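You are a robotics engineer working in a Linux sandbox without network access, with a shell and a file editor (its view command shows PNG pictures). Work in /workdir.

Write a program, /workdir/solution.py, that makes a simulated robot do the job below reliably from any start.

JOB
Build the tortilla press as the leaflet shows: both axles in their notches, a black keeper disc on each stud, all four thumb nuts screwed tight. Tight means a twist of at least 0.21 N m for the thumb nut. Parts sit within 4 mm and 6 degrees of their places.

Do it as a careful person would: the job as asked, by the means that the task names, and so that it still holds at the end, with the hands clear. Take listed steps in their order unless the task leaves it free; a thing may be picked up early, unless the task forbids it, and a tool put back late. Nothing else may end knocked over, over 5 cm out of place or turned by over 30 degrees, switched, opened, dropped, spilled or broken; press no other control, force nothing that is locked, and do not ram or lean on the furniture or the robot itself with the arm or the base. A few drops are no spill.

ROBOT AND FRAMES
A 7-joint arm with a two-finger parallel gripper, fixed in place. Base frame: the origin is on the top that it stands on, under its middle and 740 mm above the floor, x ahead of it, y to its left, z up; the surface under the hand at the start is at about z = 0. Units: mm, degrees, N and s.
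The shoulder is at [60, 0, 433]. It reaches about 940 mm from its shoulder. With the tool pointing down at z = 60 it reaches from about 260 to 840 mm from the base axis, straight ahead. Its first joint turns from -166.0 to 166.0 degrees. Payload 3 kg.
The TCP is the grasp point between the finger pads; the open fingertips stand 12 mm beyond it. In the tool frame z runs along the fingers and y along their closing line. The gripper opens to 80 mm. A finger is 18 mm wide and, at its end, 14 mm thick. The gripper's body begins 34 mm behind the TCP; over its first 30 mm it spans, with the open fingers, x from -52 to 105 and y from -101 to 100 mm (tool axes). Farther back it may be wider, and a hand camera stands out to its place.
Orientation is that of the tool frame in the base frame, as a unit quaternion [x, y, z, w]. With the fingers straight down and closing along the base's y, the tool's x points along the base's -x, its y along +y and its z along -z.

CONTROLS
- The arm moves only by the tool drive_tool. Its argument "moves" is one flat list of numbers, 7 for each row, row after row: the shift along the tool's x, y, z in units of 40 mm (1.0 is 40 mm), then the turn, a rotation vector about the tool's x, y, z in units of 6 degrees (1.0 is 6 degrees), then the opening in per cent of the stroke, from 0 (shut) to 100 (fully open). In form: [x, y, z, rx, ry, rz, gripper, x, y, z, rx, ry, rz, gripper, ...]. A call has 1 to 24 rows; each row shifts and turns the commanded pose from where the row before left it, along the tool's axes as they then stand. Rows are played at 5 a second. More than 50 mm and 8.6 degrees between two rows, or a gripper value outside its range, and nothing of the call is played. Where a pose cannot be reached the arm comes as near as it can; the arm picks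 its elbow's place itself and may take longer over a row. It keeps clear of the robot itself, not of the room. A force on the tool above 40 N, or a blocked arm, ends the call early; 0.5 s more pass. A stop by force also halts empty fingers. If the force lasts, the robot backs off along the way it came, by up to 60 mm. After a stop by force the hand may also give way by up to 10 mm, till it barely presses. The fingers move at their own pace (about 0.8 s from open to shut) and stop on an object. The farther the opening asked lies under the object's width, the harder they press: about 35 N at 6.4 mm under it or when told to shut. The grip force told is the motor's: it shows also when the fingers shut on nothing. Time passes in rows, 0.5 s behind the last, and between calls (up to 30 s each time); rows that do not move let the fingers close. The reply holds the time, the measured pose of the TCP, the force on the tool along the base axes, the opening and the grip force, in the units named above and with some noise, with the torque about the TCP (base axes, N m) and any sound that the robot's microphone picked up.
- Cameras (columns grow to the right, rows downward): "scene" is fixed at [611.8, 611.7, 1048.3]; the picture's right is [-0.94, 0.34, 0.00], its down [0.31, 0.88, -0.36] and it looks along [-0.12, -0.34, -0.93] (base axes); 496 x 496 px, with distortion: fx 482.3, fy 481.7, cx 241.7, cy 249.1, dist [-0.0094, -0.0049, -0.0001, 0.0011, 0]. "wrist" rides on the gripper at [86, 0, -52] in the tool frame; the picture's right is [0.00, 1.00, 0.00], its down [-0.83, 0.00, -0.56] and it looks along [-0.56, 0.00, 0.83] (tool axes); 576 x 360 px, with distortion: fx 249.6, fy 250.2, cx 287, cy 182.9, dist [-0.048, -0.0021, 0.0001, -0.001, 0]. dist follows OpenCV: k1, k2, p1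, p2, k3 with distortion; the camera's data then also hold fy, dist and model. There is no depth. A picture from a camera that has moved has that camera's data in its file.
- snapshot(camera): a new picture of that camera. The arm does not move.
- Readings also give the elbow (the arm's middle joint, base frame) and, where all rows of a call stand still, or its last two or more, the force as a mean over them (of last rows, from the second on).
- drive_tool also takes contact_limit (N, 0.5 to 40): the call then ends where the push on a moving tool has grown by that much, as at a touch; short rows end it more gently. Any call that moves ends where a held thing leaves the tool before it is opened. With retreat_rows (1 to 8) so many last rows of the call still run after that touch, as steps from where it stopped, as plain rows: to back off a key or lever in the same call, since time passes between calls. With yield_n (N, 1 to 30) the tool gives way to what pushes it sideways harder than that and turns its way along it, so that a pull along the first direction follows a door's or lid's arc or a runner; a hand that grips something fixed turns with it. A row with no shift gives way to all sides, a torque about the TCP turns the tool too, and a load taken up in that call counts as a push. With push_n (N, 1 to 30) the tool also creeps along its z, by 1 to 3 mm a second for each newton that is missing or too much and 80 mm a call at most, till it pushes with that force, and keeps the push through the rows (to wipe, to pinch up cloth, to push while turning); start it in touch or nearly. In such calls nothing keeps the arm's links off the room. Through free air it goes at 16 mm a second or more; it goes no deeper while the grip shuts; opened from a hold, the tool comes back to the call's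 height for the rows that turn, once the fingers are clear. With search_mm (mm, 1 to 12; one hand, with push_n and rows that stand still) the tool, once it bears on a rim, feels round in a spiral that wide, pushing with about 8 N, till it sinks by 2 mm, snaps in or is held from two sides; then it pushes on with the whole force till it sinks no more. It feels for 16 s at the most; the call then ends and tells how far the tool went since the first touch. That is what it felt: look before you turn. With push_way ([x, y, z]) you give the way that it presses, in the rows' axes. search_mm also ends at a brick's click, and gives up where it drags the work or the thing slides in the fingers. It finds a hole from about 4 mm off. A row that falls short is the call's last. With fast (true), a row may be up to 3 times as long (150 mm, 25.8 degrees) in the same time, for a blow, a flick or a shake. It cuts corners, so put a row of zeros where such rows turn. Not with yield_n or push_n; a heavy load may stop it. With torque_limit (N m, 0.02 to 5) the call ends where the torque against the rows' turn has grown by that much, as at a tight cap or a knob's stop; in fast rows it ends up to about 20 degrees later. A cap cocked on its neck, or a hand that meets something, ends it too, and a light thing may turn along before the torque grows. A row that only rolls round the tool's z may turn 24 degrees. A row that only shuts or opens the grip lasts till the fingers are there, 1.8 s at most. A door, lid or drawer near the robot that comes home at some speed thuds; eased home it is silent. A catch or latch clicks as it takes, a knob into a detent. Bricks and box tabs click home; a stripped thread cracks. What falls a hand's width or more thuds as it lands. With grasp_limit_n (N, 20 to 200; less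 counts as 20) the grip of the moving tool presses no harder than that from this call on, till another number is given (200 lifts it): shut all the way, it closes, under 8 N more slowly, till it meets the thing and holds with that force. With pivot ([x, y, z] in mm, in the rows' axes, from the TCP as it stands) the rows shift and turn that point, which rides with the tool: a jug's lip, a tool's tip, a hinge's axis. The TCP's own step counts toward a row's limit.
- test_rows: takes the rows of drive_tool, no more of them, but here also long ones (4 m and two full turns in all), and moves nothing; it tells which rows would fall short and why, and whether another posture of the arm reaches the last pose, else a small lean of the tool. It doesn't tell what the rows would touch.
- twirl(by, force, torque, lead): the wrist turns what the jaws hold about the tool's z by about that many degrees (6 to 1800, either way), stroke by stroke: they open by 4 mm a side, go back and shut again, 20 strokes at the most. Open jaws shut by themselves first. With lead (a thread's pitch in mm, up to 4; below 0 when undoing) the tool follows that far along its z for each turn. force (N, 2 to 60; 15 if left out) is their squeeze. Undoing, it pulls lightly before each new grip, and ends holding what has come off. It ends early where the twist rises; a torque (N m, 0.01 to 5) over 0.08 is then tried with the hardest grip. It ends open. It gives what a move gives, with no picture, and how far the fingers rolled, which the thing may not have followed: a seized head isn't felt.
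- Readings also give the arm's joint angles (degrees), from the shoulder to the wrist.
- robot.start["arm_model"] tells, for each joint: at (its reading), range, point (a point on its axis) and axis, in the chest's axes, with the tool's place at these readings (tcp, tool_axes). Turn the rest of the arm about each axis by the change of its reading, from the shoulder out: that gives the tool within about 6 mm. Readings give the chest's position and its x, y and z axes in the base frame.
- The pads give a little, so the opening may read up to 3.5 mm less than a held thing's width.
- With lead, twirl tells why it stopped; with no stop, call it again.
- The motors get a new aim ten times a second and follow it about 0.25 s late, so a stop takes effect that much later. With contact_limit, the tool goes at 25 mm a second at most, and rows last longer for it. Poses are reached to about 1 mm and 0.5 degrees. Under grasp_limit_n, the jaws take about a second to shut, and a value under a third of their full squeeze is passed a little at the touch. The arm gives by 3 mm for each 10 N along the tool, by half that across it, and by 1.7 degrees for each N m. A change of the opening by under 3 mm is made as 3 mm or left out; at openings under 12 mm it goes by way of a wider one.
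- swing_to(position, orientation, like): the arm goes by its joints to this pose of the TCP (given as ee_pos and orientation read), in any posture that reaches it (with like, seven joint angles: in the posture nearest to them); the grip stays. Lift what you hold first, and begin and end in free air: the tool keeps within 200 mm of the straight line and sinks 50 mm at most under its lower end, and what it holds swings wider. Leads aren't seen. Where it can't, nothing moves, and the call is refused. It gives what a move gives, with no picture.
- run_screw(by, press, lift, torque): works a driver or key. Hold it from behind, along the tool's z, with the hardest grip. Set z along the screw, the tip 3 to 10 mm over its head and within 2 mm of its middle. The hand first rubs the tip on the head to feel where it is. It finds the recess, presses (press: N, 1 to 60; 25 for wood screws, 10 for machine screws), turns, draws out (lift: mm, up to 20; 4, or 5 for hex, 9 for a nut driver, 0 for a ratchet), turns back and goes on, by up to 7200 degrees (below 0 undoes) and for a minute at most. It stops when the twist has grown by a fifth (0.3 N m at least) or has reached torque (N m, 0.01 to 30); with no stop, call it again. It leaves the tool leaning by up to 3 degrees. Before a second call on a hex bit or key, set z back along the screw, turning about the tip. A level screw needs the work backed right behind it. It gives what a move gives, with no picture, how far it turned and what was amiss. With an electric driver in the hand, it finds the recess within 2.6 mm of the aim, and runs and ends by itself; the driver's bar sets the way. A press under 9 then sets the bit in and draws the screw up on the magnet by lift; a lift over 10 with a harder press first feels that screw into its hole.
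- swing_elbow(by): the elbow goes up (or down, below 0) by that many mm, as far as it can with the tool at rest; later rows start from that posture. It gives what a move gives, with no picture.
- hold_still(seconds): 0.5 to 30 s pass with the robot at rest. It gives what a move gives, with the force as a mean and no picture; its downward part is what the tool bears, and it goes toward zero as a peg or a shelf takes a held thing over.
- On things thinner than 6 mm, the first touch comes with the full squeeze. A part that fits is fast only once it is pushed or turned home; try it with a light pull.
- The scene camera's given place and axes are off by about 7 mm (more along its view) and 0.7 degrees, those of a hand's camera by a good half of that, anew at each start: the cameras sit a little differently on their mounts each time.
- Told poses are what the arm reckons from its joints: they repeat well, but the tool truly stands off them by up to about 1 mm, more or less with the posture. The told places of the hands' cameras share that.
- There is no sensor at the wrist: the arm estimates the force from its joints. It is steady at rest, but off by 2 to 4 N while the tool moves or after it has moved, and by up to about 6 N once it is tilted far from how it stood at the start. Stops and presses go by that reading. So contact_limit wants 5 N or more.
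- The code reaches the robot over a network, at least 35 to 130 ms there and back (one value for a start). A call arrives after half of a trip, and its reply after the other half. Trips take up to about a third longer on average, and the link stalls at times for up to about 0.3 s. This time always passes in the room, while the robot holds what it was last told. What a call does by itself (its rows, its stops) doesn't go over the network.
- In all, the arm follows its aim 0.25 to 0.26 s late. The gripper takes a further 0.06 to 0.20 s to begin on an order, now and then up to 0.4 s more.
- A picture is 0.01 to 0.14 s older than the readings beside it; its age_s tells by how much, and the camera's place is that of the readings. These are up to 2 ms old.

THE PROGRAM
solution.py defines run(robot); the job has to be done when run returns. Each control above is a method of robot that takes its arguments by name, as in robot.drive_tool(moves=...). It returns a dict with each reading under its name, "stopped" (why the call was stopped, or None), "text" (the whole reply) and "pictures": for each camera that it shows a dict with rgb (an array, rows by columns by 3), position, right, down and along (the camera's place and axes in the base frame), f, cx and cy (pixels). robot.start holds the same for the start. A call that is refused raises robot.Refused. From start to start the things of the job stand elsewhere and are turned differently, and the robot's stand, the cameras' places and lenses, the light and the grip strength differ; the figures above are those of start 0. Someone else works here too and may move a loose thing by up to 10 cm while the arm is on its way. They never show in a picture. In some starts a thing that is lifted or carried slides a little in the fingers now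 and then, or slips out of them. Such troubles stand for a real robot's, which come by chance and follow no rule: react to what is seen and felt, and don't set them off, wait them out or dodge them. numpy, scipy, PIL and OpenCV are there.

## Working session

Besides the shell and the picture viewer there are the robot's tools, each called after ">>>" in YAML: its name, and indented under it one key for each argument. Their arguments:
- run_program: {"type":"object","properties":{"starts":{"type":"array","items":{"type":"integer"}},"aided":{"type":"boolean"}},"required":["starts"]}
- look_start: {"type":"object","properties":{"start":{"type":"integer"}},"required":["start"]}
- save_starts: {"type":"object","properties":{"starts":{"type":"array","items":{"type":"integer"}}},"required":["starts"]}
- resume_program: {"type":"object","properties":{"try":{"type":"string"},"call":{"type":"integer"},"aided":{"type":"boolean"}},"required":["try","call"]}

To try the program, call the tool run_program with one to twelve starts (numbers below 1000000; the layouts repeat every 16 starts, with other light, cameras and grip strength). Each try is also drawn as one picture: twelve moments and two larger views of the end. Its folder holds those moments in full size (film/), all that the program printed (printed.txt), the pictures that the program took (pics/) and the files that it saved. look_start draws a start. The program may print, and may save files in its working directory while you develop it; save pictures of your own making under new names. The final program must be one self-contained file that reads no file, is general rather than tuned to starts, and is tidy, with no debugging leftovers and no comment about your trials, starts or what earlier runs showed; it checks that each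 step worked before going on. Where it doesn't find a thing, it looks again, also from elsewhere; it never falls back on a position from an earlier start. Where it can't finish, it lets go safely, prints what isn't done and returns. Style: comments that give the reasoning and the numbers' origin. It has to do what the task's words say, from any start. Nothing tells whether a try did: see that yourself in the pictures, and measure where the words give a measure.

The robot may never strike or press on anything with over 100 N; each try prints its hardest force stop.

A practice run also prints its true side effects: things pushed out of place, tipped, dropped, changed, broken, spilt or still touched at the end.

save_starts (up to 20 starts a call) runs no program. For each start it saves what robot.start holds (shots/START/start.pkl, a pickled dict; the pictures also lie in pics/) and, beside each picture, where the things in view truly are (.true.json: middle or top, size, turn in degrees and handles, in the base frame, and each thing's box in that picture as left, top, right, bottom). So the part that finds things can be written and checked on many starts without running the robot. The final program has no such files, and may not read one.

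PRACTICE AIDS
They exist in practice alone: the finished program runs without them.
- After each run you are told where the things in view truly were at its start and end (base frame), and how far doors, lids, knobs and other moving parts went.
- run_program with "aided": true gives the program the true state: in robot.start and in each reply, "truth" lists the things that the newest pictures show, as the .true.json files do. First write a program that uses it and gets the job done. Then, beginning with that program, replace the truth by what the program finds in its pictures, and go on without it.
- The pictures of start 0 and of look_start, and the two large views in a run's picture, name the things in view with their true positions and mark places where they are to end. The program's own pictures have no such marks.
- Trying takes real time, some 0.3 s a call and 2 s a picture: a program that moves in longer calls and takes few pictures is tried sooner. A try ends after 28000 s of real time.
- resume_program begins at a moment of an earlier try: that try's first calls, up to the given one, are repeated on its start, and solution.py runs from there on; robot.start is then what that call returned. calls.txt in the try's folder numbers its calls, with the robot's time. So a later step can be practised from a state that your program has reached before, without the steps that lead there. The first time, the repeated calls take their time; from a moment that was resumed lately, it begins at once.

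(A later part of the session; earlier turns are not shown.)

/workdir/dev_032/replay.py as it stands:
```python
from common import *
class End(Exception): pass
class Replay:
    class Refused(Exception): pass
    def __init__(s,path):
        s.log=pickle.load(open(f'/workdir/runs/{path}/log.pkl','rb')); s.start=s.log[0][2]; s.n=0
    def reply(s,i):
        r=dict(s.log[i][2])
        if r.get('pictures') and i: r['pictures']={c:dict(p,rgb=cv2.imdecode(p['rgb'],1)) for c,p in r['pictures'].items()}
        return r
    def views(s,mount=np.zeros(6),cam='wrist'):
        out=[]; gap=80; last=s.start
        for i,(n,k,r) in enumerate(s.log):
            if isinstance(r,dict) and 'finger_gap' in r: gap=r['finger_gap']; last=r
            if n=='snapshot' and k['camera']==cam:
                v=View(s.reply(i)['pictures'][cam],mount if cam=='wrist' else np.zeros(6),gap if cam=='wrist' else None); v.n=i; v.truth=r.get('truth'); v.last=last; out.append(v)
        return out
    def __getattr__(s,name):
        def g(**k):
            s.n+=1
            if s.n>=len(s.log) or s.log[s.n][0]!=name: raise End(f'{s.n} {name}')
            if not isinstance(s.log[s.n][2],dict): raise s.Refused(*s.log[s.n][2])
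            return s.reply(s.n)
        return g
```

>>> run_program:
  starts: [144,145,146,147,148,149,150,151,152,153,155,156]

```text
start 144: the program ran to its end; ended at 1499 s after 478 calls; force stops 0; side effects: none; picture: runs/037_start144/film.png
truly, at the start (base frame, mm): press base middle [525.0, 264.0, 59.0], turned -178.0 degrees; hinge yoke middle [825.0, 145.0, 17.0], turned -89.0 degrees; top plate middle [822.0, 305.0, 26.0], turned -179.0 degrees; lever post middle [314.0, 144.0, 36.0], turned -180.0 degrees; lever post middle [312.0, 275.0, 36.0], turned -66.0 degrees; press lever middle [120.0, 278.0, 15.0], turned -90.0 degrees; keeper disc middle [589.0, 125.0, 5.0], turned -22.0 degrees; keeper disc middle [236.0, 254.0, 9.0], turned 7.0 degrees; keeper disc middle [539.0, 431.0, 5.0], turned -152.0 degrees; keeper disc middle [250.0, 318.0, 9.0], turned 180.0 degrees; thumb nut middle [277.0, 397.0, 12.0], turned 47.0 degrees; thumb nut middle [195.0, 344.0, 12.0], turned 160.0 degrees; thumb nut middle [182.0, 462.0, 8.0], turned -38.0 degrees; thumb nut middle [180.0, 281.0, 12.0], turned 180.0 degrees; small parts tray middle [220.0, 276.0, 5.0], turned -180.0 degrees
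truly, at the end (base frame, mm): press base middle [524.0, 264.0, 59.0], turned -178.0 degrees; hinge yoke middle [627.0, 268.0, 49.0], turned 2.0 degrees; top plate middle [541.0, 265.0, 58.0], turned -178.0 degrees; lever post middle [421.0, 224.0, 64.0], turned -178.0 degrees; lever post middle [420.0, 297.0, 64.0], turned 2.0 degrees; press lever middle [517.0, 264.0, 91.0], turned -178.0 degrees; keeper disc middle [422.0, 218.0, 100.0], turned 170.0 degrees; keeper disc middle [419.0, 305.0, 100.0], turned 114.0 degrees; keeper disc middle [626.0, 333.0, 66.0], turned 1.0 degrees; keeper disc middle [629.0, 202.0, 66.0], turned 167.0 degrees; thumb nut middle [419.0, 305.0, 112.0], turned 25.0 degrees; thumb nut middle [626.0, 333.0, 78.0], turned 166.0 degrees; thumb nut middle [422.0, 217.0, 112.0], turned -78.0 degrees; thumb nut middle [630.0, 202.0, 78.0], turned 7.0 degrees; tortilla press leaflet middle [514.0, -19.0, 133.0], turned 179.0 degrees; large parts tray middle [823.0, 260.0, 5.0], turned -179.0 degrees
hinge yoke
top plate
lever post 1
lever post 2
press lever
keeper disc on short stud 1
keeper disc on short stud 2
keeper disc on tall stud 1
keeper disc on tall stud 2
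thumb nut on short stud 1
thumb nut on short stud 2
thumb nut on tall stud 1
thumb nut on tall stud 2
The press is built and its nuts are tight.

start 145: the program ran to its end; ended at 1731 s after 525 calls; force stops 0; side effects: none; picture: runs/037_start145/film.png
truly, at the start (base frame, mm): press base middle [521.0, 381.0, 59.0], turned 179.0 degrees; hinge yoke middle [840.0, 261.0, 17.0], turned -90.0 degrees; top plate middle [786.0, 412.0, 26.0], turned 99.0 degrees; lever post middle [481.0, 241.0, 32.0], turned -99.0 degrees; lever post middle [295.0, 281.0, 36.0], turned 45.0 degrees; press lever middle [120.0, 378.0, 15.0], turned -90.0 degrees; keeper disc middle [442.0, 527.0, 5.0], turned -130.0 degrees; keeper disc middle [250.0, 346.0, 9.0], turned -180.0 degrees; keeper disc middle [23.0, 449.0, 5.0], turned -150.0 degrees; keeper disc middle [263.0, 414.0, 9.0], turned 57.0 degrees; thumb nut middle [595.0, 524.0, 8.0], turned -53.0 degrees; thumb nut middle [514.0, 543.0, 8.0], turned -78.0 degrees; thumb nut middle [288.0, 552.0, 8.0], turned -77.0 degrees; thumb nut middle [180.0, 381.0, 12.0], turned -180.0 degrees; small parts tray middle [220.0, 376.0, 5.0], turned -180.0 degrees
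truly, at the end (base frame, mm): press base middle [517.0, 378.0, 59.0], turned 179.0 degrees; hinge yoke middle [620.0, 377.0, 49.0], turned 179.0 degrees; top plate middle [534.0, 378.0, 58.0], turned 179.0 degrees; lever post middle [412.0, 343.0, 64.0], turned 179.0 degrees; lever post middle [413.0, 416.0, 64.0], turned -1.0 degrees; press lever middle [509.0, 379.0, 91.0], turned 179.0 degrees; keeper disc middle [412.0, 336.0, 100.0], turned -161.0 degrees; keeper disc middle [621.0, 442.0, 66.0], turned -150.0 degrees; keeper disc middle [414.0, 423.0, 100.0], turned -61.0 degrees; keeper disc middle [620.0, 311.0, 66.0], turned 80.0 degrees; thumb nut middle [414.0, 423.0, 112.0], turned -67.0 degrees; thumb nut middle [413.0, 335.0, 112.0], turned -108.0 degrees; thumb nut middle [620.0, 310.0, 78.0], turned -115.0 degrees; thumb nut middle [622.0, 442.0, 78.0], turned -165.0 degrees; tortilla press leaflet middle [559.0, 57.0, 133.0], turned 172.0 degrees; large parts tray middle [838.0, 377.0, 5.0], turned -179.0 degrees
hinge yoke
top plate
lever post 1
lever post 2
press lever
    the lever slipped out of the fingers
keeper disc on short stud 1
keeper disc on short stud 2
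keeper disc on tall stud 1
keeper disc on tall stud 2
thumb nut on short stud 1
thumb nut on short stud 2
    the nut slipped out of the fingers
thumb nut on tall stud 1
    the nut slipped out of the fingers
thumb nut on tall stud 2
The press is built and its nuts are tight.

start 146: the program ran to its end; ended at 1419 s after 458 calls; force stops 0; side effects: none; picture: runs/037_start146/film.png
truly, at the start (base frame, mm): press base middle [529.0, 271.0, 59.0], turned -177.0 degrees; hinge yoke middle [854.0, 155.0, 17.0], turned -93.0 degrees; top plate middle [863.0, 315.0, 26.0], turned 177.0 degrees; lever post middle [510.0, 123.0, 32.0], turned 90.0 degrees; lever post middle [4.0, 354.0, 32.0], turned -166.0 degrees; press lever middle [120.0, 278.0, 15.0], turned -90.0 degrees; keeper disc middle [339.0, 293.0, 9.0], turned 63.0 degrees; keeper disc middle [250.0, 246.0, 9.0], turned 180.0 degrees; keeper disc middle [340.0, 364.0, 9.0], turned -53.0 degrees; keeper disc middle [250.0, 318.0, 9.0], turned 180.0 degrees; thumb nut middle [338.0, 463.0, 8.0], turned -31.0 degrees; thumb nut middle [454.0, 425.0, 8.0], turned 53.0 degrees; thumb nut middle [377.0, 98.0, 8.0], turned -168.0 degrees; thumb nut middle [180.0, 281.0, 12.0], turned 180.0 degrees; tortilla press leaflet middle [493.0, -49.0, 133.0], turned 175.0 degrees
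truly, at the end (base frame, mm): press base middle [528.0, 271.0, 59.0], turned -177.0 degrees; hinge yoke middle [631.0, 276.0, 49.0], turned -177.0 degrees; top plate middle [544.0, 272.0, 58.0], turned -177.0 degrees; lever post middle [425.0, 229.0, 64.0], turned -178.0 degrees; lever post middle [422.0, 302.0, 64.0], turned 3.0 degrees; press lever middle [520.0, 270.0, 91.0], turned -177.0 degrees; keeper disc middle [422.0, 309.0, 100.0], turned 157.0 degrees; keeper disc middle [628.0, 342.0, 66.0], turned -147.0 degrees; keeper disc middle [426.0, 222.0, 100.0], turned 41.0 degrees; keeper disc middle [634.0, 210.0, 66.0], turned -147.0 degrees; thumb nut middle [634.0, 210.0, 78.0], turned -87.0 degrees; thumb nut middle [422.0, 310.0, 112.0], turned -1.0 degrees; thumb nut middle [426.0, 222.0, 112.0], turned -41.0 degrees; thumb nut middle [628.0, 342.0, 78.0], turned 20.0 degrees; tortilla press leaflet middle [493.0, -49.0, 133.0], turned 175.0 degrees; large parts tray middle [856.0, 269.0, 5.0], turned 177.0 degrees
hinge yoke
top plate
lever post 1
lever post 2
press lever
keeper disc on short stud 1
keeper disc on short stud 2
keeper disc on tall stud 1
keeper disc on tall stud 2
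thumb nut on short stud 1
thumb nut on short stud 2
thumb nut on tall stud 1
thumb nut on tall stud 2
The press is built and its nuts are tight.

start 147: the program ran to its end; ended at 222 s after 80 calls; force stops 0; side effects: none; picture: runs/037_start147/film.png
truly, at the start (base frame, mm): press base middle [536.0, 328.0, 59.0], turned 180.0 degrees; hinge yoke middle [836.0, 209.0, 17.0], turned -89.0 degrees; top plate middle [834.0, 369.0, 26.0], turned -179.0 degrees; lever post middle [579.0, 191.0, 32.0], turned 146.0 degrees; lever post middle [235.0, 241.0, 36.0], turned -83.0 degrees; press lever middle [118.0, 325.0, 15.0], turned -90.0 degrees; keeper disc middle [296.0, 506.0, 5.0], turned -154.0 degrees; keeper disc middle [248.0, 294.0, 9.0], turned -180.0 degrees; keeper disc middle [342.0, 439.0, 9.0], turned -4.0 degrees; keeper disc middle [248.0, 366.0, 9.0], turned -180.0 degrees; thumb nut middle [405.0, 485.0, 8.0], turned 7.0 degrees; thumb nut middle [500.0, 486.0, 8.0], turned -76.0 degrees; thumb nut middle [151.0, 493.0, 9.0], turned 120.0 degrees; thumb nut middle [178.0, 328.0, 12.0], turned -180.0 degrees; small parts tray middle [218.0, 323.0, 5.0], turned -180.0 degrees
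truly, at the end (base frame, mm): press base middle [536.0, 328.0, 59.0], turned 180.0 degrees; hinge yoke middle [836.0, 209.0, 17.0], turned -89.0 degrees; top plate middle [834.0, 369.0, 26.0], turned -179.0 degrees; lever post middle [579.0, 191.0, 32.0], turned 146.0 degrees; lever post middle [235.0, 241.0, 36.0], turned -83.0 degrees; press lever middle [118.0, 325.0, 15.0], turned -90.0 degrees; keeper disc middle [296.0, 506.0, 5.0], turned -154.0 degrees; keeper disc middle [248.0, 294.0, 9.0], turned -180.0 degrees; keeper disc middle [342.0, 439.0, 9.0], turned -4.0 degrees; keeper disc middle [248.0, 366.0, 9.0], turned -180.0 degrees; thumb nut middle [405.0, 485.0, 8.0], turned 7.0 degrees; thumb nut middle [500.0, 486.0, 8.0], turned -76.0 degrees; thumb nut middle [151.0, 493.0, 9.0], turned 120.0 degrees; thumb nut middle [178.0, 328.0, 12.0], turned -180.0 degrees; large parts tray middle [834.0, 324.0, 5.0], turned -179.0 degrees
    the leaflet was not found, so the arm can't be kept clear of it
    the leaflet was not found, so the arm can't be kept clear of it
Stopped: the bench could not be surveyed
Not done: hinge yoke, top plate, lever post 1, lever post 2, press lever, keeper disc on short stud 1, keeper disc on short stud 2, keeper disc on tall stud 1, keeper disc on tall stud 2, thumb nut on short stud 1, thumb nut on short stud 2, thumb nut on tall stud 1, thumb nut on tall stud 2.

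start 148: the program ran to its end; ended at 1460 s after 484 calls; force stops 0; side effects: none; picture: runs/037_start148/film.png
truly, at the start (base frame, mm): press base middle [485.0, 335.0, 59.0], turned -179.0 degrees; hinge yoke middle [790.0, 211.0, 17.0], turned -90.0 degrees; top plate middle [790.0, 371.0, 26.0], turned 180.0 degrees; lever post middle [277.0, 105.0, 32.0], turned -44.0 degrees; lever post middle [246.0, 204.0, 36.0], turned 128.0 degrees; press lever middle [70.0, 328.0, 15.0], turned -90.0 degrees; keeper disc middle [276.0, 326.0, 9.0], turned -149.0 degrees; keeper disc middle [192.0, 304.0, 9.0], turned 127.0 degrees; keeper disc middle [427.0, 180.0, 5.0], turned 82.0 degrees; keeper disc middle [200.0, 368.0, 9.0], turned 180.0 degrees; thumb nut middle [341.0, 270.0, 8.0], turned 2.0 degrees; thumb nut middle [192.0, 473.0, 12.0], turned -160.0 degrees; thumb nut middle [246.0, 512.0, 8.0], turned -85.0 degrees; thumb nut middle [130.0, 331.0, 12.0], turned 180.0 degrees; small parts tray middle [170.0, 326.0, 5.0], turned -180.0 degrees
truly, at the end (base frame, mm): press base middle [483.0, 334.0, 59.0], turned -179.0 degrees; hinge yoke middle [586.0, 336.0, 49.0], turned -179.0 degrees; top plate middle [500.0, 334.0, 58.0], turned -179.0 degrees; lever post middle [380.0, 296.0, 64.0], turned -179.0 degrees; lever post middle [379.0, 369.0, 64.0], turned 1.0 degrees; press lever middle [476.0, 334.0, 91.0], turned -179.0 degrees; keeper disc middle [586.0, 402.0, 66.0], turned -43.0 degrees; keeper disc middle [379.0, 376.0, 100.0], turned -156.0 degrees; keeper disc middle [380.0, 289.0, 100.0], turned -112.0 degrees; keeper disc middle [588.0, 271.0, 66.0], turned -149.0 degrees; thumb nut middle [588.0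, 270.0, 78.0], turned 6.0 degrees; thumb nut middle [380.0, 288.0, 112.0], turned -97.0 degrees; thumb nut middle [378.0, 376.0, 112.0], turned -108.0 degrees; thumb nut middle [586.0, 402.0, 78.0], turned -174.0 degrees; tortilla press leaflet middle [531.0, 34.0, 133.0], turned 179.0 degrees; large parts tray middle [790.0, 326.0, 5.0], turned -180.0 degrees
hinge yoke
top plate
lever post 1
lever post 2
press lever
keeper disc on short stud 1
keeper disc on short stud 2
keeper disc on tall stud 1
keeper disc on tall stud 2
thumb nut on short stud 1
thumb nut on short stud 2
thumb nut on tall stud 1
thumb nut on tall stud 2
The press is built and its nuts are tight.

start 149: the program ran to its end; ended at 1663 s after 569 calls; force stops 0; side effects: none; picture: runs/037_start149/film.png
truly, at the start (base frame, mm): press base middle [524.0, 278.0, 59.0], turned 179.0 degrees; hinge yoke middle [837.0, 153.0, 17.0], turned -89.0 degrees; top plate middle [859.0, 318.0, 26.0], turned -128.0 degrees; lever post middle [313.0, 195.0, 36.0], turned 60.0 degrees; lever post middle [220.0, 171.0, 36.0], turned -90.0 degrees; press lever middle [120.0, 278.0, 15.0], turned -90.0 degrees; keeper disc middle [511.0, 119.0, 5.0], turned -71.0 degrees; keeper disc middle [250.0, 246.0, 9.0], turned -180.0 degrees; keeper disc middle [498.0, 433.0, 5.0], turned -50.0 degrees; keeper disc middle [250.0, 318.0, 9.0], turned -180.0 degrees; thumb nut middle [627.0, 425.0, 8.0], turned 179.0 degrees; thumb nut middle [413.0, 443.0, 8.0], turned -38.0 degrees; thumb nut middle [323.0, 270.0, 12.0], turned -166.0 degrees; thumb nut middle [180.0, 281.0, 12.0], turned -180.0 degrees; tortilla press leaflet middle [540.0, -46.0, 133.0], turned -177.0 degrees
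truly, at the end (base frame, mm): press base middle [523.0, 277.0, 59.0], turned 179.0 degrees; hinge yoke middle [627.0, 275.0, 49.0], turned -1.0 degrees; top plate middle [541.0, 275.0, 58.0], turned 179.0 degrees; lever post middle [420.0, 317.0, 64.0], turned -2.0 degrees; lever post middle [419.0, 243.0, 64.0], turned 179.0 degrees; press lever middle [515.0, 277.0, 91.0], turned 178.0 degrees; keeper disc middle [419.0, 236.0, 100.0], turned -73.0 degrees; keeper disc middle [626.0, 209.0, 66.0], turned -150.0 degrees; keeper disc middle [420.0, 324.0, 100.0], turned 99.0 degrees; keeper disc middle [628.0, 341.0, 66.0], turned -151.0 degrees; thumb nut middle [418.0, 236.0, 112.0], turned 5.0 degrees; thumb nut middle [421.0, 324.0, 112.0], turned -33.0 degrees; thumb nut middle [629.0, 341.0, 78.0], turned -171.0 degrees; thumb nut middle [626.0, 209.0, 78.0], turned 7.0 degrees; tortilla press leaflet middle [540.0, -46.0, 133.0], turned -177.0 degrees; large parts tray middle [837.0, 269.0, 5.0], turned -179.0 degrees
hinge yoke
top plate
lever post 1
lever post 2
press lever
    the lever does not sit in its place
keeper disc on short stud 1
keeper disc on short stud 2
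keeper disc on tall stud 1
keeper disc on tall stud 2
    the disc is not where it was
thumb nut on short stud 1
thumb nut on short stud 2
thumb nut on tall stud 1
thumb nut on tall stud 2
The press is built and its nuts are tight.

start 150: the program ran to its end; ended at 1431 s after 436 calls; force stops 0; side effects: none; picture: runs/037_start150/film.png
truly, at the start (base frame, mm): press base middle [480.0, 314.0, 59.0], turned -174.0 degrees; hinge yoke middle [798.0, 207.0, 17.0], turned -88.0 degrees; top plate middle [814.0, 371.0, 26.0], turned -122.0 degrees; lever post middle [226.0, 438.0, 36.0], turned 22.0 degrees; lever post middle [254.0, 271.0, 36.0], turned -8.0 degrees; press lever middle [70.0, 328.0, 15.0], turned -90.0 degrees; keeper disc middle [371.0, 474.0, 5.0], turned -23.0 degrees; keeper disc middle [200.0, 296.0, 9.0], turned 180.0 degrees; keeper disc middle [146.0, 418.0, 9.0], turned -176.0 degrees; keeper disc middle [200.0, 368.0, 9.0], turned 180.0 degrees; thumb nut middle [194.0, 217.0, 12.0], turned 129.0 degrees; thumb nut middle [433.0, 490.0, 8.0], turned 80.0 degrees; thumb nut middle [234.0, 515.0, 8.0], turned 6.0 degrees; thumb nut middle [130.0, 331.0, 12.0], turned 180.0 degrees; small parts tray middle [170.0, 326.0, 5.0], turned -180.0 degrees
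truly, at the end (base frame, mm): press base middle [478.0, 313.0, 59.0], turned -175.0 degrees; hinge yoke middle [581.0, 323.0, 49.0], turned 5.0 degrees; top plate middle [495.0, 315.0, 58.0], turned -175.0 degrees; lever post middle [371.0, 340.0, 64.0], turned 5.0 degrees; lever post middle [377.0, 267.0, 64.0], turned -175.0 degrees; press lever middle [470.0, 313.0, 91.0], turned -175.0 degrees; keeper disc middle [378.0, 261.0, 100.0], turned 13.0 degrees; keeper disc middle [369.0, 347.0, 100.0], turned -99.0 degrees; keeper disc middle [574.0, 388.0, 66.0], turned -66.0 degrees; keeper disc middle [587.0, 258.0, 66.0], turned -144.0 degrees; thumb nut middle [378.0, 260.0, 112.0], turned 128.0 degrees; thumb nut middle [587.0, 257.0, 78.0], turned 162.0 degrees; thumb nut middle [370.0, 348.0, 112.0], turned -14.0 degrees; thumb nut middle [575.0, 389.0, 78.0], turned -166.0 degrees; tortilla press leaflet middle [495.0, 5.0, 133.0], turned -174.0 degrees; large parts tray middle [794.0, 322.0, 5.0], turned -178.0 degrees
hinge yoke
top plate
lever post 1
lever post 2
press lever
keeper disc on short stud 1
keeper disc on short stud 2
keeper disc on tall stud 1
keeper disc on tall stud 2
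thumb nut on short stud 1
thumb nut on short stud 2
thumb nut on tall stud 1
thumb nut on tall stud 2
The press is built and its nuts are tight.

start 151: the program ran to its end; ended at 4397 s after 1388 calls; force stops 0; side effects: none; picture: runs/037_start151/film.png
truly, at the start (base frame, mm): press base middle [376.0, -430.0, 59.0], turned 90.0 degrees; top plate middle [428.0, -747.0, 26.0], turned 169.0 degrees; lever post middle [242.0, -215.0, 36.0], turned -114.0 degrees; lever post middle [334.0, -248.0, 36.0], turned -73.0 degrees; press lever middle [367.0, -24.0, 15.0], turned -179.0 degrees; keeper disc middle [562.0, -260.0, 5.0], turned 6.0 degrees; keeper disc middle [336.0, -154.0, 9.0], turned 91.0 degrees; keeper disc middle [531.0, -387.0, 5.0], turned 45.0 degrees; keeper disc middle [408.0, -153.0, 9.0], turned 91.0 degrees; thumb nut middle [239.0, -409.0, 8.0], turned 146.0 degrees; thumb nut middle [551.0, -482.0, 8.0], turned 81.0 degrees; thumb nut middle [549.0, -120.0, 8.0], turned -155.0 degrees; thumb nut middle [371.0, -84.0, 12.0], turned 91.0 degrees; small parts tray middle [366.0, -124.0, 5.0], turned 91.0 degrees; tortilla press leaflet middle [90.0, -389.0, 133.0], turned 90.0 degrees
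truly, at the end (base frame, mm): press base middle [376.0, -430.0, 59.0], turned 90.0 degrees; hinge yoke middle [377.0, -534.0, 49.0], turned -90.0 degrees; top plate middle [376.0, -447.0, 58.0], turned 90.0 degrees; lever post middle [308.0, -706.0, 36.0], turned -135.0 degrees; lever post middle [467.0, -668.0, 36.0], turned -91.0 degrees; press lever middle [367.0, -26.0, 15.0], turned -179.0 degrees; keeper disc middle [562.0, -260.0, 5.0], turned 6.0 degrees; keeper disc middle [336.0, -156.0, 9.0], turned 91.0 degrees; keeper disc middle [531.0, -387.0, 5.0], turned 45.0 degrees; keeper disc middle [408.0, -156.0, 9.0], turned 91.0 degrees; thumb nut middle [239.0, -409.0, 8.0], turned 146.0 degrees; thumb nut middle [551.0, -482.0, 8.0], turned 81.0 degrees; thumb nut middle [549.0, -120.0, 8.0], turned -155.0 degrees; thumb nut middle [370.0, -86.0, 12.0], turned 91.0 degrees; large parts tray middle [387.0, -742.0, 5.0], turned 84.0 degrees
hinge yoke
top plate
    the plate is not where it was
    the plate is not where it was
lever post 1
    the post could not be brought within good reach
    the post slipped out of the fingers
    the post slipped out of the fingers
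    the post slipped out of the fingers
    the post slipped out of the fingers
    the post could not be brought within good reach
    the post slipped out of the fingers
    the post slipped out of the fingers
Stopped: the lever post 1 could not be put in place
Not done: lever post 1, lever post 2, press lever, keeper disc on short stud 1, keeper disc on short stud 2, keeper disc on tall stud 1, keeper disc on tall stud 2, thumb nut on short stud 1, thumb nut on short stud 2, thumb nut on tall stud 1, thumb nut on tall stud 2.

start 152: the program ran to its end; ended at 1667 s after 560 calls; force stops 0; side effects: none; picture: runs/037_start152/film.png
truly, at the start (base frame, mm): press base middle [519.0, 334.0, 59.0], turned 86.0 degrees; hinge yoke middle [780.0, 190.0, 17.0], turned 96.0 degrees; top plate middle [802.0, 365.0, 26.0], turned 180.0 degrees; lever post middle [375.0, 425.0, 32.0], turned 40.0 degrees; lever post middle [222.0, 220.0, 36.0], turned -26.0 degrees; press lever middle [70.0, 328.0, 15.0], turned -90.0 degrees; keeper disc middle [365.0, 315.0, 5.0], turned 122.0 degrees; keeper disc middle [200.0, 296.0, 9.0], turned -180.0 degrees; keeper disc middle [281.0, 324.0, 9.0], turned -150.0 degrees; keeper disc middle [200.0, 368.0, 9.0], turned -180.0 degrees; thumb nut middle [-42.0, 406.0, 8.0], turned 153.0 degrees; thumb nut middle [400.0, 515.0, 8.0], turned 109.0 degrees; thumb nut middle [179.0, 507.0, 8.0], turned 52.0 degrees; thumb nut middle [130.0, 331.0, 12.0], turned -180.0 degrees; small parts tray middle [170.0, 326.0, 5.0], turned -180.0 degrees
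truly, at the end (base frame, mm): press base middle [517.0, 334.0, 59.0], turned 86.0 degrees; hinge yoke middle [510.0, 230.0, 49.0], turned 86.0 degrees; top plate middle [517.0, 316.0, 58.0], turned 86.0 degrees; lever post middle [562.0, 434.0, 64.0], turned -94.0 degrees; lever post middle [489.0, 440.0, 64.0], turned 86.0 degrees; press lever middle [518.0, 341.0, 91.0], turned 86.0 degrees; keeper disc middle [569.0, 434.0, 100.0], turned -49.0 degrees; keeper disc middle [482.0, 440.0, 100.0], turned 114.0 degrees; keeper disc middle [443.0, 235.0, 66.0], turned -141.0 degrees; keeper disc middle [575.0, 225.0, 66.0], turned 116.0 degrees; thumb nut middle [443.0, 235.0, 78.0], turned 153.0 degrees; thumb nut middle [569.0, 434.0, 112.0], turned 172.0 degrees; thumb nut middle [481.0, 441.0, 112.0], turned 21.0 degrees; thumb nut middle [575.0, 225.0, 78.0], turned 81.0 degrees; tortilla press leaflet middle [454.0, 14.0, 133.0], turned -178.0 degrees; large parts tray middle [802.0, 320.0, 5.0], turned 180.0 degrees
hinge yoke
top plate
    the plate is not where it was
lever post 1
lever post 2
press lever
keeper disc on short stud 1
keeper disc on short stud 2
keeper disc on tall stud 1
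keeper disc on tall stud 2
thumb nut on short stud 1
thumb nut on short stud 2
    the nut is not where it was
thumb nut on tall stud 1
thumb nut on tall stud 2
Not done: top plate.

start 153: the program ran to its end; ended at 1481 s after 458 calls; force stops 0; side effects: none; picture: runs/037_start153/film.png
truly, at the start (base frame, mm): press base middle [519.0, 273.0, 59.0], turned -179.0 degrees; hinge yoke middle [887.0, 168.0, 17.0], turned 64.0 degrees; top plate middle [834.0, 313.0, 26.0], turned 176.0 degrees; lever post middle [553.0, 442.0, 32.0], turned 96.0 degrees; lever post middle [25.0, 403.0, 32.0], turned 136.0 degrees; press lever middle [120.0, 278.0, 15.0], turned -90.0 degrees; keeper disc middle [297.0, 175.0, 9.0], turned -30.0 degrees; keeper disc middle [250.0, 246.0, 9.0], turned 180.0 degrees; keeper disc middle [343.0, 307.0, 9.0], turned -33.0 degrees; keeper disc middle [250.0, 318.0, 9.0], turned 180.0 degrees; thumb nut middle [315.0, 419.0, 12.0], turned 126.0 degrees; thumb nut middle [437.0, 407.0, 8.0], turned -52.0 degrees; thumb nut middle [245.0, 463.0, 8.0], turned 135.0 degrees; thumb nut middle [197.0, 297.0, 12.0], turned 173.0 degrees; small parts tray middle [220.0, 276.0, 5.0], turned -180.0 degrees
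truly, at the end (base frame, mm): press base middle [518.0, 273.0, 59.0], turned -179.0 degrees; hinge yoke middle [621.0, 274.0, 49.0], turned 1.0 degrees; top plate middle [535.0, 273.0, 58.0], turned -179.0 degrees; lever post middle [414.0, 235.0, 64.0], turned -180.0 degrees; lever post middle [414.0, 309.0, 64.0], turned 0.0 degrees; press lever middle [510.0, 273.0, 91.0], turned -179.0 degrees; keeper disc middle [414.0, 316.0, 100.0], turned 1.0 degrees; keeper disc middle [623.0, 209.0, 66.0], turned -74.0 degrees; keeper disc middle [414.0, 228.0, 100.0], turned 58.0 degrees; keeper disc middle [621.0, 341.0, 66.0], turned -149.0 degrees; thumb nut middle [415.0, 228.0, 112.0], turned 85.0 degrees; thumb nut middle [414.0, 316.0, 112.0], turned -106.0 degrees; thumb nut middle [621.0, 340.0, 78.0], turned 92.0 degrees; thumb nut middle [623.0, 208.0, 78.0], turned -168.0 degrees; tortilla press leaflet middle [501.0, -38.0, 133.0], turned -177.0 degrees; large parts tray middle [831.0, 268.0, 5.0], turned 177.0 degrees
hinge yoke
top plate
lever post 1
lever post 2
press lever
keeper disc on short stud 1
keeper disc on short stud 2
keeper disc on tall stud 1
keeper disc on tall stud 2
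thumb nut on short stud 1
thumb nut on short stud 2
thumb nut on tall stud 1
thumb nut on tall stud 2
The press is built and its nuts are tight.

start 155: the program ran to its end; ended at 1419 s after 479 calls; force stops 0; side effects: none; picture: runs/037_start155/film.png
truly, at the start (base frame, mm): press base middle [480.0, 376.0, 59.0], turned 180.0 degrees; hinge yoke middle [768.0, 257.0, 17.0], turned -91.0 degrees; top plate middle [801.0, 426.0, 26.0], turned -174.0 degrees; lever post middle [368.0, 530.0, 32.0], turned -78.0 degrees; lever post middle [282.0, 289.0, 36.0], turned 35.0 degrees; press lever middle [70.0, 378.0, 15.0], turned -90.0 degrees; keeper disc middle [407.0, 241.0, 5.0], turned -126.0 degrees; keeper disc middle [196.0, 330.0, 9.0], turned -60.0 degrees; keeper disc middle [68.0, 561.0, 5.0], turned -177.0 degrees; keeper disc middle [219.0, 420.0, 9.0], turned 107.0 degrees; thumb nut middle [526.0, 503.0, 8.0], turned 133.0 degrees; thumb nut middle [432.0, 532.0, 8.0], turned 61.0 degrees; thumb nut middle [282.0, 230.0, 12.0], turned -173.0 degrees; thumb nut middle [138.0, 406.0, 12.0], turned 153.0 degrees; tortilla press leaflet middle [501.0, 88.0, 133.0], turned 179.0 degrees
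truly, at the end (base frame, mm): press base middle [479.0, 375.0, 59.0], turned 180.0 degrees; hinge yoke middle [582.0, 374.0, 49.0], turned 180.0 degrees; top plate middle [496.0, 375.0, 58.0], turned 179.0 degrees; lever post middle [374.0, 339.0, 64.0], turned 180.0 degrees; lever post middle [375.0, 413.0, 64.0], turned 0.0 degrees; press lever middle [471.0, 375.0, 91.0], turned 179.0 degrees; keeper disc middle [582.0, 309.0, 66.0], turned -96.0 degrees; keeper disc middle [375.0, 332.0, 100.0], turned 15.0 degrees; keeper disc middle [375.0, 420.0, 100.0], turned -178.0 degrees; keeper disc middle [583.0, 441.0, 66.0], turned 135.0 degrees; thumb nut middle [375.0, 419.0, 112.0], turned 141.0 degrees; thumb nut middle [582.0, 308.0, 78.0], turned 23.0 degrees; thumb nut middle [374.0, 331.0, 112.0], turned 173.0 degrees; thumb nut middle [583.0, 440.0, 78.0], turned 161.0 degrees; tortilla press leaflet middle [501.0, 88.0, 133.0], turned 179.0 degrees; large parts tray middle [801.0, 380.0, 5.0], turned -174.0 degrees
hinge yoke
top plate
lever post 1
lever post 2
press lever
keeper disc on short stud 1
keeper disc on short stud 2
keeper disc on tall stud 1
keeper disc on tall stud 2
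thumb nut on short stud 1
thumb nut on short stud 2
thumb nut on tall stud 1
thumb nut on tall stud 2
The press is built and its nuts are tight.

start 156: the program ran to its end; ended at 1641 s after 546 calls; force stops 0; side effects: none; picture: runs/037_start156/film.png
truly, at the start (base frame, mm): press base middle [493.0, 332.0, 59.0], turned -179.0 degrees; hinge yoke middle [517.0, 186.0, 13.0], turned -103.0 degrees; top plate middle [825.0, 357.0, 26.0], turned 93.0 degrees; lever post middle [272.0, 217.0, 36.0], turned 38.0 degrees; lever post middle [-36.0, 274.0, 32.0], turned -95.0 degrees; press lever middle [70.0, 328.0, 15.0], turned -90.0 degrees; keeper disc middle [386.0, 185.0, 5.0], turned 27.0 degrees; keeper disc middle [200.0, 296.0, 9.0], turned -180.0 degrees; keeper disc middle [549.0, 472.0, 5.0], turned 70.0 degrees; keeper disc middle [212.0, 373.0, 9.0], turned -103.0 degrees; thumb nut middle [99.0, 520.0, 8.0], turned -91.0 degrees; thumb nut middle [436.0, 464.0, 8.0], turned 49.0 degrees; thumb nut middle [282.0, 409.0, 12.0], turned -6.0 degrees; thumb nut middle [130.0, 331.0, 12.0], turned 180.0 degrees; small parts tray middle [170.0, 326.0, 5.0], turned -180.0 degrees
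truly, at the end (base frame, mm): press base middle [492.0, 331.0, 59.0], turned -179.0 degrees; hinge yoke middle [595.0, 333.0, 49.0], turned -179.0 degrees; top plate middle [509.0, 332.0, 58.0], turned -179.0 degrees; lever post middle [387.0, 365.0, 64.0], turned 1.0 degrees; lever post middle [389.0, 291.0, 64.0], turned -179.0 degrees; press lever middle [484.0, 330.0, 91.0], turned -179.0 degrees; keeper disc middle [387.0, 372.0, 100.0], turned 58.0 degrees; keeper disc middle [389.0, 285.0, 100.0], turned -39.0 degrees; keeper disc middle [597.0, 268.0, 66.0], turned 72.0 degrees; keeper disc middle [594.0, 399.0, 66.0], turned -72.0 degrees; thumb nut middle [597.0, 267.0, 78.0], turned -116.0 degrees; thumb nut middle [389.0, 284.0, 112.0], turned 24.0 degrees; thumb nut middle [387.0, 372.0, 112.0], turned 76.0 degrees; thumb nut middle [594.0, 399.0, 78.0], turned -175.0 degrees; tortilla press leaflet middle [436.0, 28.0, 133.0], turned -180.0 degrees; large parts tray middle [800.0, 321.0, 5.0], turned -178.0 degrees
hinge yoke
top plate
lever post 1
lever post 2
    the post would not go into its place
press lever
keeper disc on short stud 1
keeper disc on short stud 2
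keeper disc on tall stud 1
keeper disc on tall stud 2
    there is no disc in sight
    the disc slipped out of the fingers
thumb nut on short stud 1
thumb nut on short stud 2
thumb nut on tall stud 1
thumb nut on tall stud 2
The press is built and its nuts are tight.
```

```bash
cd /workdir/runs; ls 037_start147/pics | wc -l; ls 037_start147/pics | head -30; ls 037_start151/pics | wc -l; cat /workdir/dev/pp.py; cat /workdir/dev/lay.py | head -40; cat /workdir/dev/replay.py; grep -n "leaflet" /workdir/dev/p1_shapes.py /workdir/dev/p2_vision.py
```

```text
64
000_scene.json
000_scene.png
000_wrist.json
000_wrist.png
003_scene.json
003_scene.png
005_wrist.json
005_wrist.png
008_wrist.json
008_wrist.png
011_wrist.json
011_wrist.png
015_wrist.json
015_wrist.png
021_wrist.json
021_wrist.png
025_wrist.json
025_wrist.png
028_wrist.json
028_wrist.png
032_wrist.json
032_wrist.png
035_wrist.json
035_wrist.png
039_wrist.json
039_wrist.png
043_wrist.json
043_wrist.png
047_wrist.json
047_wrist.png
992
import json,glob,os,sys,numpy as np
name,a,b=sys.argv[1],int(sys.argv[2]),int(sys.argv[3])
for f in sorted(glob.glob(f'/workdir/runs/{name}/pics/*_wrist.json'),key=lambda f:int(os.path.basename(f).split('_')[0])):
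    n=int(os.path.basename(f).split('_')[0])
    if a<=n<=b:
        j=json.load(open(f)); p=np.array(j['position']); r,d,al=map(np.array,(j['right'],j['down'],j['along']))
        x=-.83*d-.56*al; z=-.56*d+.83*al
        print(n,(p-86*x+52*z).round().astype(int).tolist(),z.round(2).tolist(),end=' | ')
from common import *
exec(open('/workdir/dev/hook.py').read().split("def _dump")[1].join(['def _dump','']).split('def _mark')[0])
class R: pass
def layout(s):
    run={0:'007_start0',1:'017_start1',5:'017_start5',6:'017_start6'}.get(s,f'018_start{s}')
    st=pickle.load(open(f'/workdir/runs/{run}/states.pkl','rb'))[0]; st=st[min(st)]
    r=R(); r.start=pickle.load(open(f'/workdir/shots/{s}/start.pkl','rb')); job=Job(r); _load(job,st)
    if s==10: job.leaflet=Thing('leaflet',flat(539,78,5,-180))
    if s==15: job.leaflet=Thing('leaflet',flat(524,-21,4,-178.3))
    job.trays=[t for t in job.trays if abs(t.position[2])<8 and norm(t.position-job.base.position)>200]
    return job
def draw(job,k=.42,extra=()):
    im=np.full((int(760*k),int(1200*k),3),255,np.uint8)
    T=inv(flat(*job.trays[0].position[:2],0,0)); a=polar(job.base.position)[1]
    rot=0 if a>0 else (45 if a>-40 else 90)
    f=lambda p:((apply(flat(yaw=rot),p)[...,:2]*[1,-1]+[130,640])*k).round().astype(np.int32)
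    for t in job.things()+list(extra):
        c={'tray':(200,200,200),'stand':(150,150,255),'leaflet':(150,220,150),'base':(230,170,90),'plate':(230,140,0),'yoke':(120,60,20),'post':(120,60,20),'lever':(220,0,0),'disc':(0,0,0),'nut':(200,180,0)}[t.kind]
        for b in t.corners(): cv2.polylines(im,[cv2.convexHull(f(b))],True,c,1)
    for r in (230,782): cv2.circle(im,tuple(f(SHOULDER).tolist()),int(r*k),(255,0,255),1)
    return im
if __name__=='__main__':
    ims=[]
    for s in range(16):
        job=layout(s); im=draw(job); cv2.putText(im,str(s),(5,20),0,.7,(0,0,0),2); ims.append(im)
        tr=truth(s); err=[]
        for t in job.loose+[job.base]:
            o=min((o for o in tr if o.kind==t.kind),key=lambda o:norm(o.position-t.position))
            d=t.position-o.position; a=0 if t.shape.drum else wrap(yaw_of(t.pose)-yaw_of(o.pose))
            if t.kind=='yoke': a=wrap(2*a)/2
            if norm(d[:2])>2.5 or abs(d[2])>2.5 or abs(a)>2.5: err.append((t.kind,d.round(1).tolist(),round(a),round(t.score,2)))
        print(s,len(job.loose),err)
    sheet(ims,3)
from common import *
class End(Exception): pass
class Replay:
    class Refused(Exception): pass
        s.log=pickle.load(open(f'/workdir/runs/{path}/log.pkl','rb')); s.start=s.log[0][2]; s.n=0
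    def reply(s,i):
        r=dict(s.log[i][2])
        if r.get('pictures') and i: r['pictures']={c:dict(p,rgb=cv2.imdecode(p['rgb'],1)) for c,p in r['pictures'].items()}
        return r
    def views(s,mount=np.zeros(6),cam='wrist'):
        out=[]; gap=80; last=s.start
        for i,(n,k,r) in enumerate(s.log):
            if isinstance(r,dict) and 'finger_gap' in r: gap=r['finger_gap']; last=r
            if n=='snapshot' and k['camera']==cam:
                v=View(s.reply(i)['pictures'][cam],mount if cam=='wrist' else np.zeros(6),gap if cam=='wrist' else None); v.n=i; v.truth=r.get('truth'); v.last=last; out.append(v)
        return out
    def __getattr__(s,name):
        def g(**k):
            s.n+=1
            if s.n>=len(s.log) or s.log[s.n][0]!=name: raise End(f'{s.n} {name}')
            if not isinstance(s.log[s.n][2],dict): raise s.Refused(*s.log[s.n][2])
            return s.reply(s.n)
        return g
/workdir/dev/p1_shapes.py:1:"""Build the tortilla press in the leaflet's order: yoke, top plate, posts, lever, discs, nuts.
/workdir/dev/p1_shapes.py:268:def leaflet_shape():
/workdir/dev/p1_shapes.py:306:          "leaflet": leaflet_shape(), "tray": tray_shape(), "stand": stand_shape()}
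/workdir/dev/p2_vision.py:183:    SEARCH = {"base": (3., 3, 360), "leaflet": (5., 2, 360), "tray": (5., 3, 180), "plate": (3., 4, 360),
/workdir/dev/p2_vision.py:248:            if kind == "leaflet":   # its print tells it from the floor, which is as pale
/workdir/dev/p2_vision.py:256:            if best[row, column] < (.03 if kind == "leaflet" else .1):
```

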